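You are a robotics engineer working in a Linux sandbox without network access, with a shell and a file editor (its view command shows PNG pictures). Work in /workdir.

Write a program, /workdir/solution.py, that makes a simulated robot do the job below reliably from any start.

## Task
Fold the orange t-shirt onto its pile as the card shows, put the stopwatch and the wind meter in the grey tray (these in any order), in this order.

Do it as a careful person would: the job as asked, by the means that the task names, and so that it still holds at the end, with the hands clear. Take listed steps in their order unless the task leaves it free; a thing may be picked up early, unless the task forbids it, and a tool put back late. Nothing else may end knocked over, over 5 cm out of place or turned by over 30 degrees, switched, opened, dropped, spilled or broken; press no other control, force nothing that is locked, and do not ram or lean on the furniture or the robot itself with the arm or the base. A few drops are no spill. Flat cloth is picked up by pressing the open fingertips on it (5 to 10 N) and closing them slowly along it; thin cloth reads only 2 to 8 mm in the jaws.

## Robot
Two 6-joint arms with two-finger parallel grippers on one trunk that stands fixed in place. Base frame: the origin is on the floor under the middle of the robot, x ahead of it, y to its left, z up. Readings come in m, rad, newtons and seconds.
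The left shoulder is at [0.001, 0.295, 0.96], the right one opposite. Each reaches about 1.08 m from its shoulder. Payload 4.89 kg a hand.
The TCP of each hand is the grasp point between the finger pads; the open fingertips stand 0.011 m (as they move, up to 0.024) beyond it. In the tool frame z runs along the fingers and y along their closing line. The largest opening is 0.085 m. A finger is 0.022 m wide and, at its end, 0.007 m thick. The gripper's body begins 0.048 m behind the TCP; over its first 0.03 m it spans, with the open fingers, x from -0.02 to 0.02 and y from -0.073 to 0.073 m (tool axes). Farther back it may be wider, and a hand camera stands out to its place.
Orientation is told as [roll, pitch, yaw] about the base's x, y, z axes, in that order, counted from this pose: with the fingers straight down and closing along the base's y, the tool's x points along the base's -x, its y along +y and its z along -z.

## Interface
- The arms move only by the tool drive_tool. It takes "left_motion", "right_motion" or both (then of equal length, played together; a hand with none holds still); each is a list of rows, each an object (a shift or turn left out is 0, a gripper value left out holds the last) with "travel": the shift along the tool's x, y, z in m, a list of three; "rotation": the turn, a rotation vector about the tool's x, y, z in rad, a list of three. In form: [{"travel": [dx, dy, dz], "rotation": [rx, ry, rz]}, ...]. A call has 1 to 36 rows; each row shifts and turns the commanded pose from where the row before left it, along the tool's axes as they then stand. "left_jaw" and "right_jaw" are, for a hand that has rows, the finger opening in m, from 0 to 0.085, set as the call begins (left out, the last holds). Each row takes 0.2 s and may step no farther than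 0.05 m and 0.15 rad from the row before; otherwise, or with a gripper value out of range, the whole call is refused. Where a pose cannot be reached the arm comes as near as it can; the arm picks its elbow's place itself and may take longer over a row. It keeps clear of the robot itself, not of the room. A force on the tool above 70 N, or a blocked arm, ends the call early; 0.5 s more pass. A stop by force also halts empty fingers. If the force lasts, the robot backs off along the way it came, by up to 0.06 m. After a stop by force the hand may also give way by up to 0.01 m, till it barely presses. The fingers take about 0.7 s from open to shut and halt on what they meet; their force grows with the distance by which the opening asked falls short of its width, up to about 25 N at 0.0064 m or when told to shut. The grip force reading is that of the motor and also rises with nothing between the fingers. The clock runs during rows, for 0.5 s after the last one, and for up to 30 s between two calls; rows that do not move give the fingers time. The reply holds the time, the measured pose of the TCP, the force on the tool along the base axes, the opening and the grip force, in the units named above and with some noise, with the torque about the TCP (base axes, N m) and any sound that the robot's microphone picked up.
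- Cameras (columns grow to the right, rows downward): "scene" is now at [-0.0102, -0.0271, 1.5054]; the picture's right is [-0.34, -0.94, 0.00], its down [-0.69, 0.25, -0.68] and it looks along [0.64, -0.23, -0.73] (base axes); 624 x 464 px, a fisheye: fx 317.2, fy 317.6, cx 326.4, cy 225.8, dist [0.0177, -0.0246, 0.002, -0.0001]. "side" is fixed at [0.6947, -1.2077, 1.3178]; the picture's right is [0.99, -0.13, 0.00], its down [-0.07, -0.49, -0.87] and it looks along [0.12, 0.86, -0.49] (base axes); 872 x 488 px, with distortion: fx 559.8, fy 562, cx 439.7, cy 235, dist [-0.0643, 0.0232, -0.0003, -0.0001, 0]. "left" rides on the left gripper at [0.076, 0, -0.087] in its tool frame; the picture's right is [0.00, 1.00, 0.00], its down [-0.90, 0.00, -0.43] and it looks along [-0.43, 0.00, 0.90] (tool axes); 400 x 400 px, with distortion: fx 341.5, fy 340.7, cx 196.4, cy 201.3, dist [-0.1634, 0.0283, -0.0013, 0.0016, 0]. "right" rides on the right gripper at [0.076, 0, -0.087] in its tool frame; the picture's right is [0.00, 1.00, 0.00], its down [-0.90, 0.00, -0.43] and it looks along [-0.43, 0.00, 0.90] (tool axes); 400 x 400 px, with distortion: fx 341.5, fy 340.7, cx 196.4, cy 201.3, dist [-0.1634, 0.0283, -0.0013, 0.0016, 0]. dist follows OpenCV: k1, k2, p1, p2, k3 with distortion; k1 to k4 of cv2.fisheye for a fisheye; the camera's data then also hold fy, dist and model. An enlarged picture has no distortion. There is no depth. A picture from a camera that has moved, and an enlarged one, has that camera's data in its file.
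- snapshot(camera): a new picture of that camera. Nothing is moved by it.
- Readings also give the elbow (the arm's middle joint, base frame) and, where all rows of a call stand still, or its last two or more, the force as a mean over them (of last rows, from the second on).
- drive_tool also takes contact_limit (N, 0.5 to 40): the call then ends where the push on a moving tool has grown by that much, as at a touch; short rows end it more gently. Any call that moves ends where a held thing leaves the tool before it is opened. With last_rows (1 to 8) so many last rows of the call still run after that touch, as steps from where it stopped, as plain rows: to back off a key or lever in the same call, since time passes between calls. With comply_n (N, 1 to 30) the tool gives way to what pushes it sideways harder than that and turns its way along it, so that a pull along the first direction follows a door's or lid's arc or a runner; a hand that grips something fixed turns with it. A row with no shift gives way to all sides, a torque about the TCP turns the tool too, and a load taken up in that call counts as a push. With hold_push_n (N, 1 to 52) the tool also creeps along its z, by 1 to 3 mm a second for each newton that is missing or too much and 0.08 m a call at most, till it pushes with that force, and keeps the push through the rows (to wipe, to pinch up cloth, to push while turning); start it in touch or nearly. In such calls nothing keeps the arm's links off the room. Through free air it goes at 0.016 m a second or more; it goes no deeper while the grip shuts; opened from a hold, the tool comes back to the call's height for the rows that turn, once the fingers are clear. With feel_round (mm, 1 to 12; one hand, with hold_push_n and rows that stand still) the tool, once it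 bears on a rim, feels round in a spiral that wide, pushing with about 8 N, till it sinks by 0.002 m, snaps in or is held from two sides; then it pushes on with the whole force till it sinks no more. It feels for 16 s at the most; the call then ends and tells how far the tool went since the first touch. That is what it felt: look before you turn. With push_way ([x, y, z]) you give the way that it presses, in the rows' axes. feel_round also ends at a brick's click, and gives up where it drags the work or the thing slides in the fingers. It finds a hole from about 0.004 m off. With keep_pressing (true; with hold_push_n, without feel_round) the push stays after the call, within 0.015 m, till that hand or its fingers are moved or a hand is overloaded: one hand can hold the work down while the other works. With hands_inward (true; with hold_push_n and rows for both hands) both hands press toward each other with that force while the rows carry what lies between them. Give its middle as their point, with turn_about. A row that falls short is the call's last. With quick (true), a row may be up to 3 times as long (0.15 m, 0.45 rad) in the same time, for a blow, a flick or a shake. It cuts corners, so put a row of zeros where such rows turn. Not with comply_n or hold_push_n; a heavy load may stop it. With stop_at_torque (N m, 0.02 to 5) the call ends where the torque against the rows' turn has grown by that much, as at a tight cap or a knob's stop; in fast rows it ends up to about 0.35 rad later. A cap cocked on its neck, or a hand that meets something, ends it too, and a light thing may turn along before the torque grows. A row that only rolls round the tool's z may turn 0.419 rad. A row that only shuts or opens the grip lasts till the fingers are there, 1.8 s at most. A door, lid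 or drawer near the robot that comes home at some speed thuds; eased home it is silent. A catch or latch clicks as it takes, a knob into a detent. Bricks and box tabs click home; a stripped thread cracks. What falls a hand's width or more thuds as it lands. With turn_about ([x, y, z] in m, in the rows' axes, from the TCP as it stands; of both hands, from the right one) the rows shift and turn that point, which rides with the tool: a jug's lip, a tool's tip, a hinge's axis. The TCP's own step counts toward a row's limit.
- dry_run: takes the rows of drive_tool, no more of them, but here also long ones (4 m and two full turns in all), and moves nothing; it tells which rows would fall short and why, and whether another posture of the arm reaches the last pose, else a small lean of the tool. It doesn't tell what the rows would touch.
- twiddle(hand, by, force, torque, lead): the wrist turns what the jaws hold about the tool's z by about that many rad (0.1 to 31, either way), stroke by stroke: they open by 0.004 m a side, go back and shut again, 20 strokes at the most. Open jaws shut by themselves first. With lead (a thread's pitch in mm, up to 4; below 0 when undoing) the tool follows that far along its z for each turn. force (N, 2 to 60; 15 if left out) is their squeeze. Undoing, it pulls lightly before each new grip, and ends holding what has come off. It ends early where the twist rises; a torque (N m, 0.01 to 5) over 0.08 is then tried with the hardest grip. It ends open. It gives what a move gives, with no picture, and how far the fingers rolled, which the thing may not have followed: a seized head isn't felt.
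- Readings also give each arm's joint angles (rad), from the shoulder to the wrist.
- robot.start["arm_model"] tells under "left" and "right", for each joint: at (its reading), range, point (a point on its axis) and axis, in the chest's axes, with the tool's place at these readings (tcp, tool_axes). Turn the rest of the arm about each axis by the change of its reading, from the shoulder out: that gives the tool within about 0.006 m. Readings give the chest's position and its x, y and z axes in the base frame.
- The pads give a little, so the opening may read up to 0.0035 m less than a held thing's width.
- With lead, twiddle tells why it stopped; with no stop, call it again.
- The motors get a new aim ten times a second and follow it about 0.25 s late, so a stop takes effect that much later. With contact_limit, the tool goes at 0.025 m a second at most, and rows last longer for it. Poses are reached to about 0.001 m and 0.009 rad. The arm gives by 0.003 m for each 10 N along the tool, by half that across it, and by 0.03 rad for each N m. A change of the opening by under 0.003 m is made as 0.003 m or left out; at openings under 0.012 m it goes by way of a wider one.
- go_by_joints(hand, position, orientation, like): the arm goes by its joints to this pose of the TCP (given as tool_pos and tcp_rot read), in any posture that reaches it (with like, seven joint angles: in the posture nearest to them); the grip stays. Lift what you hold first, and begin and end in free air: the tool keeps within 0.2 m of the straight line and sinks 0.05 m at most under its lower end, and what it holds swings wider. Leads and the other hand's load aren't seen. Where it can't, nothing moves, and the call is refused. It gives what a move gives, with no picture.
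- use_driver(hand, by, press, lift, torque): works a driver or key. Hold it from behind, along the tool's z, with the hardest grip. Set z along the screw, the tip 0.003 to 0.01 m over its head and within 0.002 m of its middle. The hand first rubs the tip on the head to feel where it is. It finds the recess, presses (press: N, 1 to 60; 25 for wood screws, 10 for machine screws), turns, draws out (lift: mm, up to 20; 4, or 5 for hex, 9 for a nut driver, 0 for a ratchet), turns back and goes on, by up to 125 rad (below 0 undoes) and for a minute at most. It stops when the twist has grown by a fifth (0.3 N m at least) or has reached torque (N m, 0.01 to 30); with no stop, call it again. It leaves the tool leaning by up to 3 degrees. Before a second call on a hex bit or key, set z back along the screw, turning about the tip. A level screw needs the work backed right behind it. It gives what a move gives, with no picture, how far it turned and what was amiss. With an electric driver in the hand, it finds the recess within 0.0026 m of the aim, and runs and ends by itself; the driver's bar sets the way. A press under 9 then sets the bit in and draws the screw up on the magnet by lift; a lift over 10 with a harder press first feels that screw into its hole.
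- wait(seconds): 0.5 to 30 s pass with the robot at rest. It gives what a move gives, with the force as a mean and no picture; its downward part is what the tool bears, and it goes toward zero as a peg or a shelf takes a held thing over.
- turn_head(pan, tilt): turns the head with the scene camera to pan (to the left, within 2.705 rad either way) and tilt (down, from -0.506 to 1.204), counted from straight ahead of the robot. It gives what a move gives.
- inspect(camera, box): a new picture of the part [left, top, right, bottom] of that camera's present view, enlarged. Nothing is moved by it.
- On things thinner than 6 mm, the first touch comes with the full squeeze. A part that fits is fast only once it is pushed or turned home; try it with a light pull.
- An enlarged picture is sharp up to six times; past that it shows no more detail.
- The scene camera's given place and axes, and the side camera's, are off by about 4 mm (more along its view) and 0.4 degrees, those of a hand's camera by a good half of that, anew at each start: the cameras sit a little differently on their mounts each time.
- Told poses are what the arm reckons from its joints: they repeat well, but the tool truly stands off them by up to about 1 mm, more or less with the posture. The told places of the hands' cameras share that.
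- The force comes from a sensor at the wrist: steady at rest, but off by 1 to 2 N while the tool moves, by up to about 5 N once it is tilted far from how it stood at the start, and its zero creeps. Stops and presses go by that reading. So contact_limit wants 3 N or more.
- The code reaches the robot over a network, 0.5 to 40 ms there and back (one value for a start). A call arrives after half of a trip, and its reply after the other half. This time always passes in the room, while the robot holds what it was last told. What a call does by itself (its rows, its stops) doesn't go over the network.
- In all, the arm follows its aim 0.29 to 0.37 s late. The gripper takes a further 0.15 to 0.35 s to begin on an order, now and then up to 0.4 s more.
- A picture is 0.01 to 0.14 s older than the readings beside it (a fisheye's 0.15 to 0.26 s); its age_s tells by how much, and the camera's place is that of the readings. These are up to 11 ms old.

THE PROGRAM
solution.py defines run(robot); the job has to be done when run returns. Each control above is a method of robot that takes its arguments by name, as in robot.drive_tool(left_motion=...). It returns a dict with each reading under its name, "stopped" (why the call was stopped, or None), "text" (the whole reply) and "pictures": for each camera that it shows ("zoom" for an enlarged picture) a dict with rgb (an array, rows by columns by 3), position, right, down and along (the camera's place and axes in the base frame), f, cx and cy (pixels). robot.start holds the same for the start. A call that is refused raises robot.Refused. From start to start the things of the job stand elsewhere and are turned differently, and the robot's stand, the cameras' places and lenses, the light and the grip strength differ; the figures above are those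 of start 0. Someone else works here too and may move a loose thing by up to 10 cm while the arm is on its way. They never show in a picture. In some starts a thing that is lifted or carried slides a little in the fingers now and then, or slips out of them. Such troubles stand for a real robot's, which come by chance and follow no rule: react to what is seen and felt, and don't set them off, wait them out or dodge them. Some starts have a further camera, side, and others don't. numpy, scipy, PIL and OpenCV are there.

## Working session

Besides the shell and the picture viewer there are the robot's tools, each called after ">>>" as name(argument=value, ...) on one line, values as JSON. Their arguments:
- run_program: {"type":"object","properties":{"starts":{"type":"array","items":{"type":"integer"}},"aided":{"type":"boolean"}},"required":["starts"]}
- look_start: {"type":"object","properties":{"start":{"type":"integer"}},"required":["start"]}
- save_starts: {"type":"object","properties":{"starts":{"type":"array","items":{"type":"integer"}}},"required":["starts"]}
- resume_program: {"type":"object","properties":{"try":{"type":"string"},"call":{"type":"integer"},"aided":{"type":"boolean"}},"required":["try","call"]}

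Start 0 reads:
time_s: 0.0
left_tool_pos: [0.6362, 0.0011, 0.9911]
left_tcp_rot: [0.0, 0.0, 0.002]
left_force: [0.0, 0.0, 0.0]
left_ft_torque: [0.0, 0.0, 0.0]
left_opening: 0.0851
left_grasp_force: 0.0
left_joint angles: [0.44, 0.539, 0.0, 1.265, 1.806, 1.571, 0.442]
left_elbow: [0.2551, 0.321, 1.325]
right_tool_pos: [0.4366, -0.4777, 1.0642]
right_tcp_rot: [0.0, 0.0, 0.002]
right_force: [0.0, 0.0, 0.0]
right_ft_torque: [0.0, 0.0, 0.0]
right_opening: 0.0851
right_grasp_force: 0.0
right_joint angles: [-0.511, -0.314, 0.0, 2.033, 1.719, 1.571, -0.513]
right_elbow: [-0.0509, -0.35, 1.3641]
chest position: [0.0002, 0.0, 0.9599]
chest axes: [[1.0, 0.0004, 0.0], [-0.0004, 1.0, 0.0], [0.0, 0.0, 1.0]]
head pan, tilt: [-0.342, 0.82]
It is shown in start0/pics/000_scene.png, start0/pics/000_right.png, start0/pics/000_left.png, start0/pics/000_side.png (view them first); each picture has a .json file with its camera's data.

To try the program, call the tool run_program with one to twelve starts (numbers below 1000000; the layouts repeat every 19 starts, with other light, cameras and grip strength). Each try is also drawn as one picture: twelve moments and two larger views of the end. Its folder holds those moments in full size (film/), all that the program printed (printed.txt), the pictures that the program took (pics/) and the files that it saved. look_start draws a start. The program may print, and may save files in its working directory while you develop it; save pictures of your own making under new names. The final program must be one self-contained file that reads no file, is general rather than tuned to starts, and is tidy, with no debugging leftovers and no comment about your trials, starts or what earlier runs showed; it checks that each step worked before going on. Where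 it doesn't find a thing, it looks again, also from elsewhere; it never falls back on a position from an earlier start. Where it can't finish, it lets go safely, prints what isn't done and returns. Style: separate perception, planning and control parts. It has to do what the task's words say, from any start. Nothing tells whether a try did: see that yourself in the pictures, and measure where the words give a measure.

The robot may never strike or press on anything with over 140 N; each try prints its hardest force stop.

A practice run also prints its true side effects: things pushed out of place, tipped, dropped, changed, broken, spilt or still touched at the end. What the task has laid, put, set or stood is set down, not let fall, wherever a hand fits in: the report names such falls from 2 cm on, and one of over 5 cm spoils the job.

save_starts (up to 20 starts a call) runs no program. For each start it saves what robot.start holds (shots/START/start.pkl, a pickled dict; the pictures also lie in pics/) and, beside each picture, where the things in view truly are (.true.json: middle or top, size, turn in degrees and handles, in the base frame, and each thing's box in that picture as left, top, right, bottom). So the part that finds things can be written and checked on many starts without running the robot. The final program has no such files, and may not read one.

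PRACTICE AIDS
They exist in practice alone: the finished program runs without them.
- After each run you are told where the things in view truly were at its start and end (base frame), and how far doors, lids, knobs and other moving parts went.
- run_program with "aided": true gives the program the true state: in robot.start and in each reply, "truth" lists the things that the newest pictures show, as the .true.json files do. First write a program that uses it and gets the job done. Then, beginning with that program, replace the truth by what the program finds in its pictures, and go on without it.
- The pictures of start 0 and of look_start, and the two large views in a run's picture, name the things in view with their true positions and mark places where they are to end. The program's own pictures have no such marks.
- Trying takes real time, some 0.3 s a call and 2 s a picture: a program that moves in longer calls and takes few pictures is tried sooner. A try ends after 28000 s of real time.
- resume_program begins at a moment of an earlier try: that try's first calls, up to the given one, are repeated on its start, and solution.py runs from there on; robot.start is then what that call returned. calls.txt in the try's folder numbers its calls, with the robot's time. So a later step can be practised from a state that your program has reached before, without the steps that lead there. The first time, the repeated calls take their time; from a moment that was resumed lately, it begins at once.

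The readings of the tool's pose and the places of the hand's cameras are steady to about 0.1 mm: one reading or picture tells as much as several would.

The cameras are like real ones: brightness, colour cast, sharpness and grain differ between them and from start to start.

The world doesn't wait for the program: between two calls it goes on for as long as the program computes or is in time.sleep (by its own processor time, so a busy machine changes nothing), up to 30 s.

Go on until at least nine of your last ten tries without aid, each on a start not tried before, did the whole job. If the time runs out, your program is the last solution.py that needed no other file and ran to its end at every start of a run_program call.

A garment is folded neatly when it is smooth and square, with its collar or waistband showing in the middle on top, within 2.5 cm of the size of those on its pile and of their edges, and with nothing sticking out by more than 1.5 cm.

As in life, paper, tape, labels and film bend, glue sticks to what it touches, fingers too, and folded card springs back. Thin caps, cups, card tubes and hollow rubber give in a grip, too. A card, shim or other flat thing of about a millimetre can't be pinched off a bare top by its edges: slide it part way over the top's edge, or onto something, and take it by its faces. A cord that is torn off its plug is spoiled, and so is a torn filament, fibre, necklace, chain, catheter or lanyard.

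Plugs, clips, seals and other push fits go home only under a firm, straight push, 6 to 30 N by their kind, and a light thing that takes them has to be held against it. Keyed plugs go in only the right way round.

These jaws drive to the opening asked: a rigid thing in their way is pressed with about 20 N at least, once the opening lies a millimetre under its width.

```bash
cd /workdir; ls -laR . | head -50; nproc; free -g; python3 -c "import numpy, scipy, cv2, PIL, sys; print(sys.version, numpy.__version__, scipy.__version__, cv2.__version__, PIL.__version__)"; for f in start0/pics/*.json; do echo $f; cat $f; echo; done
```

```text
.:
total 16
drwxr-xr-x  4 agent agent 4096 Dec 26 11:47 .
drwxr-xr-x 22 root  root  4096 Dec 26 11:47 ..
drwxr-xr-x  2 agent agent 4096 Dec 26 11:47 pics
drwxr-xr-x  3 agent agent 4096 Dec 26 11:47 start0

./pics:
total 8
drwxr-xr-x 2 agent agent 4096 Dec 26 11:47 .
drwxr-xr-x 4 agent agent 4096 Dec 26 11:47 ..

./start0:
total 12
drwxr-xr-x 3 agent agent 4096 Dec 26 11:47 .
drwxr-xr-x 4 agent agent 4096 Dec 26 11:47 ..
drwxr-xr-x 2 agent agent 4096 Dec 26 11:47 pics

./start0/pics:
total 1452
drwxr-xr-x 2 agent agent   4096 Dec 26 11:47 .
drwxr-xr-x 3 agent agent   4096 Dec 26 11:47 ..
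-rw-r--r-- 1 agent agent    273 Jan  1  1970 000_left.json
-rw-r--r-- 1 agent agent 215488 Jan  1  1970 000_left.png
-rw-r--r-- 1 agent agent    273 Jan  1  1970 000_right.json
-rw-r--r-- 1 agent agent 230138 Jan  1  1970 000_right.png
-rw-r--r-- 1 agent agent    275 Jan  1  1970 000_scene.json
-rw-r--r-- 1 agent agent 485872 Jan  1  1970 000_scene.png
-rw-r--r-- 1 agent agent    279 Jan  1  1970 000_side.json
-rw-r--r-- 1 agent agent 523484 Jan  1  1970 000_side.png
2
               total        used        free      shared  buff/cache   available
Mem:               3           0           3           0           0           3
Swap:              0           0           0
3.13.15 (main, Aug  5 2026, 12:25:43) [GCC 15.3.0] 2.3.5 1.16.1 4.12.0 12.3.0
start0/pics/000_left.json
{"position": [0.561, 0.0003, 1.0781], "right": [-0.0011, 1.0, 0.0002], "down": [0.9023, 0.0008, 0.4312], "along": [0.4312, 0.0006, -0.9023], "f": 341.5, "cx": 196.4, "cy": 201.3, "fy": 340.7, "dist": [-0.1634, 0.0283, -0.0013, 0.0016, 0], "model": "radial", "age_s": 0.039}
start0/pics/000_right.json
{"position": [0.3614, -0.4771, 1.1509], "right": [0.0001, 1.0, 0.0007], "down": [0.9024, -0.0005, 0.431], "along": [0.431, 0.0006, -0.9024], "f": 341.5, "cx": 196.4, "cy": 201.3, "fy": 340.7, "dist": [-0.1634, 0.0283, -0.0013, 0.0016, 0], "model": "radial", "age_s": 0.029}
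start0/pics/000_scene.json
{"position": [-0.0102, -0.0271, 1.5054], "right": [-0.3356, -0.942, 0.0], "down": [-0.6884, 0.2453, -0.6826], "along": [0.643, -0.2291, -0.7308], "f": 317.2, "cx": 326.4, "cy": 225.8, "fy": 317.6, "dist": [0.0177, -0.0246, 0.002, -0.0001], "model": "fisheye", "age_s": 0.207}
start0/pics/000_side.json
{"position": [0.6947, -1.2077, 1.3178], "right": [0.9912, -0.1326, 0.0], "down": [-0.0651, -0.4863, -0.8714], "along": [0.1156, 0.8637, -0.4906], "f": 559.8, "cx": 439.7, "cy": 235.0, "fy": 562.0, "dist": [-0.0643, 0.0232, -0.0003, -0.0001, 0], "model": "radial", "age_s": 0.051}
```

View /workdir/start0/pics/000_scene.png

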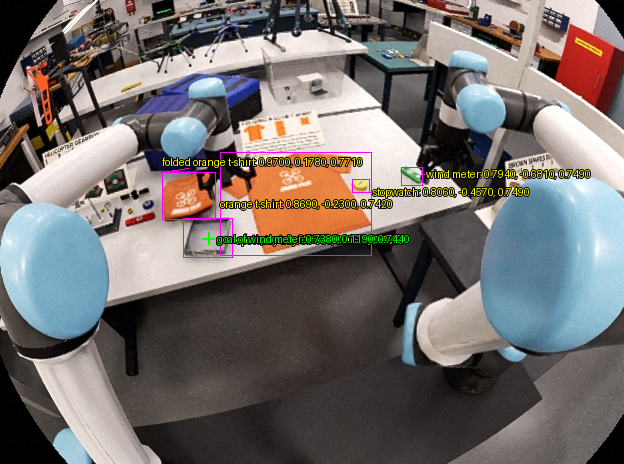

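View /workdir/start0/pics/000_right.png

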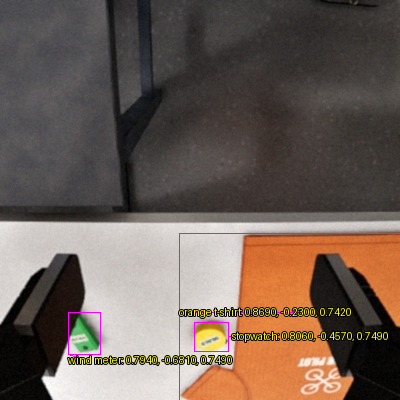

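View /workdir/start0/pics/000_left.png

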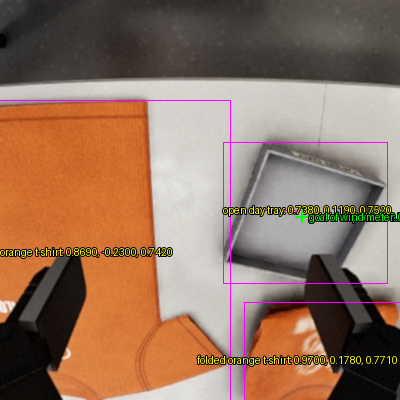

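View /workdir/start0/pics/000_side.png

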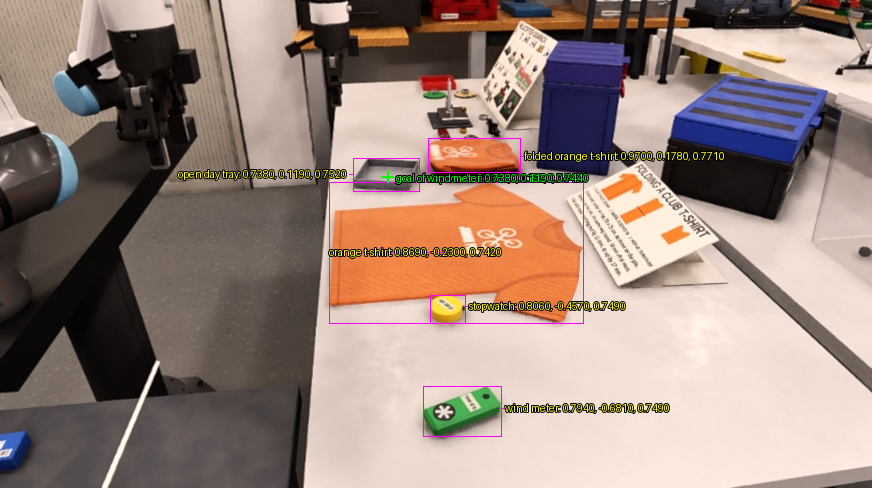

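>>> save_starts(starts=[0,1,2,3,4,5,6,7,8,9,10,11,12,13,14,15,16,17,18])

```text
shots/0: start.pkl, pics/000_scene.true.json, pics/000_right.true.json, pics/000_left.true.json, pics/000_side.true.json
shots/1: start.pkl, pics/000_scene.true.json, pics/000_right.true.json, pics/000_left.true.json, pics/000_side.true.json
shots/2: start.pkl, pics/000_scene.true.json, pics/000_right.true.json, pics/000_left.true.json, pics/000_side.true.json
shots/3: start.pkl, pics/000_scene.true.json, pics/000_right.true.json, pics/000_left.true.json, pics/000_side.true.json
shots/4: start.pkl, pics/000_scene.true.json, pics/000_right.true.json, pics/000_left.true.json, pics/000_side.true.json
shots/5: start.pkl, pics/000_scene.true.json, pics/000_right.true.json, pics/000_left.true.json, pics/000_side.true.json
shots/6: start.pkl, pics/000_scene.true.json, pics/000_right.true.json, pics/000_left.true.json, pics/000_side.true.json
shots/7: start.pkl, pics/000_scene.true.json, pics/000_right.true.json, pics/000_left.true.json, pics/000_side.true.json
shots/8: start.pkl, pics/000_scene.true.json, pics/000_right.true.json, pics/000_left.true.json, pics/000_side.true.json
shots/9: start.pkl, pics/000_scene.true.json, pics/000_right.true.json, pics/000_left.true.json, pics/000_side.true.json
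shots/10: start.pkl, pics/000_scene.true.json, pics/000_right.true.json, pics/000_left.true.json, pics/000_side.true.json
shots/11: start.pkl, pics/000_scene.true.json, pics/000_right.true.json, pics/000_left.true.json, pics/000_side.true.json
shots/12: start.pkl, pics/000_scene.true.json, pics/000_right.true.json, pics/000_left.true.json, pics/000_side.true.json
shots/13: start.pkl, pics/000_scene.true.json, pics/000_right.true.json, pics/000_left.true.json, pics/000_side.true.json
shots/14: start.pkl, pics/000_scene.true.json, pics/000_right.true.json, pics/000_left.true.json, pics/000_side.true.json
shots/15: start.pkl, pics/000_scene.true.json, pics/000_right.true.json, pics/000_left.true.json, pics/000_side.true.json
shots/16: start.pkl, pics/000_scene.true.json, pics/000_right.true.json, pics/000_left.true.json, pics/000_side.true.json
shots/17: start.pkl, pics/000_scene.true.json, pics/000_right.true.json, pics/000_left.true.json, pics/000_side.true.json
shots/18: start.pkl, pics/000_scene.true.json, pics/000_right.true.json, pics/000_left.true.json, pics/000_side.true.json
```

```bash
cd /workdir; cat > solution.py <<'EOF'
import numpy as np
def run(robot):
    s = robot.start
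    for k,v in s.items():
        if k not in ('pictures',):
            print(k, repr(v)[:3000])
    r = robot.inspect(camera='scene', box=[225,100,335,165])
    print(r['text'])
    print({k:(v if k!='rgb' else v.shape) for k,v in r['pictures']['zoom'].items()})
    r = robot.inspect(camera='side', box=[555,150,735,300])
    r = robot.inspect(camera='side', box=[410,120,540,190])
    r = robot.inspect(camera='scene', box=[150,160,240,230])
EOF
```

```text
(no output)
```

>>> run_program(starts=[0], aided=true)

```text
start 0: the program ran to its end; ended at 0 s after 4 calls; force stops 0; side effects: none; picture: runs/002_start0/film.png
truly, at the start (base frame, m): orange t-shirt middle [0.869, -0.23, 0.742], its own corners (two of the hem, then the upper outer ends) [[0.609, -0.047, 0.742], [0.609, -0.412, 0.743], [0.996, -0.504, 0.743], [0.996, 0.045, 0.743]], the middle of its top edge [1.093, -0.23, 0.742], 100% lying open; stopwatch middle [0.806, -0.457, 0.749], turned -58.0 degrees; grey tray top [0.738, 0.119, 0.744], turned -106.0 degrees; wind meter middle [0.794, -0.681, 0.749], turned 108.0 degrees; open day tray middle [0.738, 0.119, 0.752], turned -106.0 degrees; folded orange t-shirt middle [0.97, 0.178, 0.771], turned -89.0 degrees
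truly, at the end (base frame, m): orange t-shirt middle [0.869, -0.23, 0.742], its own corners (two of the hem, then the upper outer ends) [[0.609, -0.047, 0.742], [0.609, -0.412, 0.743], [0.996, -0.504, 0.743], [0.996, 0.045, 0.743]], the middle of its top edge [1.093, -0.23, 0.742], 100% lying open; stopwatch middle [0.806, -0.457, 0.749], turned -58.0 degrees; grey tray top [0.738, 0.119, 0.744], turned -106.0 degrees; wind meter middle [0.794, -0.681, 0.749], turned 108.0 degrees; open day tray middle [0.738, 0.119, 0.752], turned -106.0 degrees; folded orange t-shirt middle [0.97, 0.178, 0.771], turned -89.0 degrees; spare receiver pack middle [0.19, -0.67, 0.74], turned 5.0 degrees
eck': [1.093, -0.23, 0.742]}, {'name': 'stopwatch', 'centre': [0.806, -0.457, 0.749], 'size': [0.054, 0.056, 0.018], 'yaw': -58.0, 'tilt': 0, 'foot_top_z': [0.74, 0.758]}, {'name': 'grey tray', 'top': [0.738, 0.119, 0.744], 'size': [0.13, 0.13], 'yaw': -106.0}, {'name': 'wind meter', 'centre': [0.794, -0.681, 0.749], 'size': [0.04, 0.1, 0.019], 'yaw': 108.0, 'tilt': 0, 'foot_top_z': [0.74, 0.759]}, {'name': 'open day tray', 'centre': [0.738, 0.119, 0.752], 'size': [0.14, 0.14, 0.025], 'yaw': -106.0, 'tilt': 0, 'foot_top_z': [0.74, 0.765]}, {'name': 'folded orange t-shirt', 'centre': [0.97, 0.178, 0.771], 'size': [0.215, 0.244, 0.021], 'yaw': -89.0, 'tilt': 0, 'foot_top_z': [0.761, 0.781]}]
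arm_model {'left': {'at': [0.43965, 0.53983, 0.0, 1.26624, 1.80607, 1.5708, 0.44139], 'range': [[-2.96706, 2.96706], [-1.65806, 1.95477], [0.0, 0.0], [0.03491, 2.86234], [-1.15192, 4.76475], [-2.96706, 2.96706], [-3.05433, 3.05433]], 'point': [[0.06, 0.42, 0.0], [0.0013, 0.2951, 0.0], [0.0013, 0.2951, 0.0], [0.2547, 0.3207, 0.3646], [0.5996, 0.1584, 0.2732], [0.5456, 0.0435, 0.2732], [0.6361, 0.0009, 0.1732]], 'axis': [[0.0, 0.0, -1.0], [0.4256, 0.9049, 0.0], [0.0, 0.0, 0.0], [0.4256, 0.9049, 0.0], [-0.4256, -0.9049, 0.0], [0.9049, -0.4256, 0.0], [0.0, 0.0001, 1.0]], 'slides': [False, False, False, False, False, False, False], 'tcp': [0.6361, 0.0009, 0.0312], 'tool_axes': [[-1.0, -0.0017, 0.0], [-0.0017, 1.0, -0.0001], [0.0, -0.0001, -1.0]]}, 'right': {'at': [-0.51208, -0.31398, 0.0, 2.03278, 1.71863, 1.57062, -0.5126], 'range': [[-2.96706, 2.96706], [-1.65806, 1.95477], [0.0, 0.0], [0.03491, 2.86234], [-1.15192, 4.76475], [-2.96706, 2.96706], [-3.05433, 3.05433]], 'point': [[0.06, -0.42, 0.0], [0.1276, -0.2997, 0.0], [0.1276, -0.2997, 0.0], [-0.051, -0.3496, 0.4042], [0.287, -0.5396, 0.3465], [0.3492, -0.4288, 0.3465], [0.4364, -0.4778, 0.2465]], 'axis': [[0.0, 0.0, 1.0], [0.49, 0.8717, 0.0], [0.0, 0.0, 0.0], [0.49, 0.8717, 0.0], [-0.49, -0.8717, 0.0], [-0.8717, 0.49, 0.0], [0.0, 0.0001, -1.0]], 'slides': [False, False, False, False, False, False, False], 'tcp': [0.4364, -0.4778, 0.1044], 'tool_axes': [[-1.0, -0.0006, 0.0], [-0.0006, 1.0, 0.0001], [0.0, 0.0001, -1.0]]}}
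5.20 times; it has an f, cx and cy of its own
{'position': array([-0.0102, -0.027 ,  1.5054]), 'right': array([-0.336 , -0.9419,  0.    ]), 'down': array([-0.6883,  0.2455, -0.6826]), 'along': array([ 0.6429, -0.2293, -0.7308]), 'f': 1650.9, 'cx': 576.6, 'cy': 828.9, 'age_s': 0.21, 'rgb': (624, 624, 3)}
```

```bash
cd /workdir; ls -R runs | head -50; cat runs/002_start0/calls.txt; head -c 5000 runs/002_start0/printed.txt; cat shots/0/pics/000_scene.true.json
```

```text
runs:
002_start0

runs/002_start0:
calls.txt
film
film.png
pics
printed.txt
solution.py

runs/002_start0/film:
00_0s.png
01_0s.png
02_0s.png
03_0s.png
04_0s.png
05_0s.png
06_0s.png
07_0s.png
08_0s.png
09_0s.png
10_0s.png
11_0s.png

runs/002_start0/pics:
000_left.json
000_left.png
000_right.json
000_right.png
000_scene.json
000_scene.png
000_side.json
000_side.png
001_zoom.json
001_zoom.png
002_zoom.json
002_zoom.png
003_zoom.json
003_zoom.png
004_zoom.json
004_zoom.png
1 0.1 s inspect
2 0.1 s inspect
3 0.2 s inspect
4 0.2 s inspect
stopped None
text 'time_s: 0.0\nleft_tool_pos: [0.6362, 0.0011, 0.9911]\nleft_tcp_rot: [0.0, 0.0, 0.002]\nleft_force: [0.0, 0.0, 0.0]\nleft_ft_torque: [0.0, 0.0, 0.0]\nleft_opening: 0.0851\nleft_grasp_force: 0.0\nleft_joint angles: [0.44, 0.539, 0.0, 1.265, 1.806, 1.571, 0.442]\nleft_elbow: [0.2551, 0.321, 1.325]\nright_tool_pos: [0.4366, -0.4777, 1.0642]\nright_tcp_rot: [0.0, 0.0, 0.002]\nright_force: [0.0, 0.0, 0.0]\nright_ft_torque: [0.0, 0.0, 0.0]\nright_opening: 0.0851\nright_grasp_force: 0.0\nright_joint angles: [-0.511, -0.314, 0.0, 2.033, 1.719, 1.571, -0.513]\nright_elbow: [-0.0509, -0.35, 1.3641]\nchest position: [0.0002, 0.0, 0.9599]\nchest axes: [[1.0, 0.0004, 0.0], [-0.0004, 1.0, 0.0], [0.0, 0.0, 1.0]]\nhead pan, tilt: [-0.342, 0.82]'
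time_s 0.0
left_tool_pos [0.6362, 0.0011, 0.9911]
left_tcp_rot [0.0, 0.0, 0.002]
left_force [0.0, 0.0, 0.0]
left_ft_torque [0.0, 0.0, 0.0]
left_opening 0.0851
left_grasp_force 0.0
left_joint angles [0.44, 0.539, 0.0, 1.265, 1.806, 1.571, 0.442]
left_elbow [0.2551, 0.321, 1.325]
right_tool_pos [0.4366, -0.4777, 1.0642]
right_tcp_rot [0.0, 0.0, 0.002]
right_force [0.0, 0.0, 0.0]
right_ft_torque [0.0, 0.0, 0.0]
right_opening 0.0851
right_grasp_force 0.0
right_joint angles [-0.511, -0.314, 0.0, 2.033, 1.719, 1.571, -0.513]
right_elbow [-0.0509, -0.35, 1.3641]
chest position [0.0002, 0.0, 0.9599]
chest axes [[1.0, 0.0004, 0.0], [-0.0004, 1.0, 0.0], [0.0, 0.0, 1.0]]
head pan, tilt [-0.342, 0.82]
truth [{'name': 'orange t-shirt', 'centre': [0.869, -0.23, 0.742], 'corners': [[0.609, -0.047, 0.742], [0.609, -0.412, 0.743], [0.996, -0.504, 0.743], [0.996, 0.045, 0.743]], 'top_z': 0.747, 'own_corners': [[0.609, -0.047, 0.742], [0.609, -0.412, 0.743], [0.996, -0.504, 0.743], [0.996, 0.045, 0.743]], 'lies_open': 1.0, 'neck': [1.093, -0.23, 0.742]}, {'name': 'stopwatch', 'centre': [0.806, -0.457, 0.749], 'size': [0.054, 0.056, 0.018], 'yaw': -58.0, 'tilt': 0, 'foot_top_z': [0.74, 0.758]}, {'name': 'grey tray', 'top': [0.738, 0.119, 0.744], 'size': [0.13, 0.13], 'yaw': -106.0}, {'name': 'wind meter', 'centre': [0.794, -0.681, 0.749], 'size': [0.04, 0.1, 0.019], 'yaw': 108.0, 'tilt': 0, 'foot_top_z': [0.74, 0.759]}, {'name': 'open day tray', 'centre': [0.738, 0.119, 0.752], 'size': [0.14, 0.14, 0.025], 'yaw': -106.0, 'tilt': 0, 'foot_top_z': [0.74, 0.765]}, {'name': 'folded orange t-shirt', 'centre': [0.97, 0.178, 0.771], 'size': [0.215, 0.244, 0.021], 'yaw': -89.0, 'tilt': 0, 'foot_top_z': [0.761, 0.781]}]
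arm_model {'left': {'at': [0.43965, 0.53983, 0.0, 1.26624, 1.80607, 1.5708, 0.44139], 'range': [[-2.96706, 2.96706], [-1.65806, 1.95477], [0.0, 0.0], [0.03491, 2.86234], [-1.15192, 4.76475], [-2.96706, 2.96706], [-3.05433, 3.05433]], 'point': [[0.06, 0.42, 0.0], [0.0013, 0.2951, 0.0], [0.0013, 0.2951, 0.0], [0.2547, 0.3207, 0.3646], [0.5996, 0.1584, 0.2732], [0.5456, 0.0435, 0.2732], [0.6361, 0.0009, 0.1732]], 'axis': [[0.0, 0.0, -1.0], [0.4256, 0.9049, 0.0], [0.0, 0.0, 0.0], [0.4256, 0.9049, 0.0], [-0.4256, -0.9049, 0.0], [0.9049, -0.4256, 0.0], [0.0, 0.0001, 1.0]], 'slides': [False, False, False, False, False, False, False], 'tcp': [0.6361, 0.0009, 0.0312], 'tool_axes': [[-1.0, -0.0017, 0.0], [-0.0017, 1.0, -0.0001], [0.0, -0.0001, -1.0]]}, 'right': {'at': [-0.51208, -0.31398, 0.0, 2.03278, 1.71863, 1.57062, -0.5126], 'range': [[-2.96706, 2.96706], [-1.65806, 1.95477], [0.0, 0.0], [0.03491, 2.86234], [-1.15192, 4.76475], [-2.96706, 2.96706], [-3.05433, 3.05433]], 'point': [[0.06, -0.42, 0.0], [0.1276, -0.2997, 0.0], [0.1276, -0.2997, 0.0], [-0.051, -0.3496, 0.4042], [0.287, -0.5396, 0.3465], [0.3492, -0.4288, 0.3465], [0.4364, -0.4778, 0.2465]], 'axis': [[0.0, 0.0, 1.0], [0.49, 0.8717, 0.0], [0.0, 0.0, 0.0], [0.49, 0.8717, 0.0], [-0.49, -0.8717, 0.0], [-0.8717, 0.49, 0.0], [0.0, 0.0001, -1.0]], 'slides': [False, False, False, False, False, False, False], 'tcp': [0.4364, -0.4778, 0.1044], 'tool_axes': [[-1.0, -0.0006, 0.0], [-0.0006, 1.0, 0.0001], [0.0, 0.0001, -1.0]]}}
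5.20 times; it has an f, cx and cy of its own
{'position': array([-0.0102, -0.027 ,  1.5054]), 'right': array([-0.336 , -0.9419,  0.    ]), 'down': array([-0.6883,  0.2455, -0.6826]), 'along': array([ 0.6429, -0.2293, -0.7308]), 'f': 1650.9, 'cx': 576.6, 'cy': 828.9, 'age_s': 0.21, 'rgb': (624, 624, 3)}
{"time_s": 0.0, "things": [{"name": "orange t-shirt", "centre": [0.869, -0.23, 0.742], "corners": [[0.609, -0.047, 0.742], [0.609, -0.412, 0.743], [0.996, -0.504, 0.743], [0.996, 0.045, 0.743]], "top_z": 0.747, "own_corners": [[0.609, -0.047, 0.742], [0.609, -0.412, 0.743], [0.996, -0.504, 0.743], [0.996, 0.045, 0.743]], "lies_open": 1.0, "neck": [1.093, -0.23, 0.742], "box": [220, 152, 371, 255]}, {"name": "stopwatch", "centre": [0.806, -0.457, 0.749], "size": [0.054, 0.056, 0.018], "yaw": -58.0, "tilt": 0, "foot_top_z": [0.74, 0.758], "box": [352, 179, 369, 192]}, {"name": "grey tray", "top": [0.738, 0.119, 0.744], "size": [0.13, 0.13], "yaw": -106.0}, {"name": "wind meter", "centre": [0.794, -0.681, 0.749], "size": [0.04, 0.1, 0.019], "yaw": 108.0, "tilt": 0, "foot_top_z": [0.74, 0.759], "box": [401, 167, 422, 185]}, {"name": "open day tray", "centre": [0.738, 0.119, 0.752], "size": [0.14, 0.14, 0.025], "yaw": -106.0, "tilt": 0, "foot_top_z": [0.74, 0.765], "box": [183, 218, 232, 257]}, {"name": "folded orange t-shirt", "centre": [0.97, 0.178, 0.771], "size": [0.215, 0.244, 0.021], "yaw": -89.0, "tilt": 0, "foot_top_z": [0.761, 0.781], "box": [162, 172, 215, 219]}]}
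```

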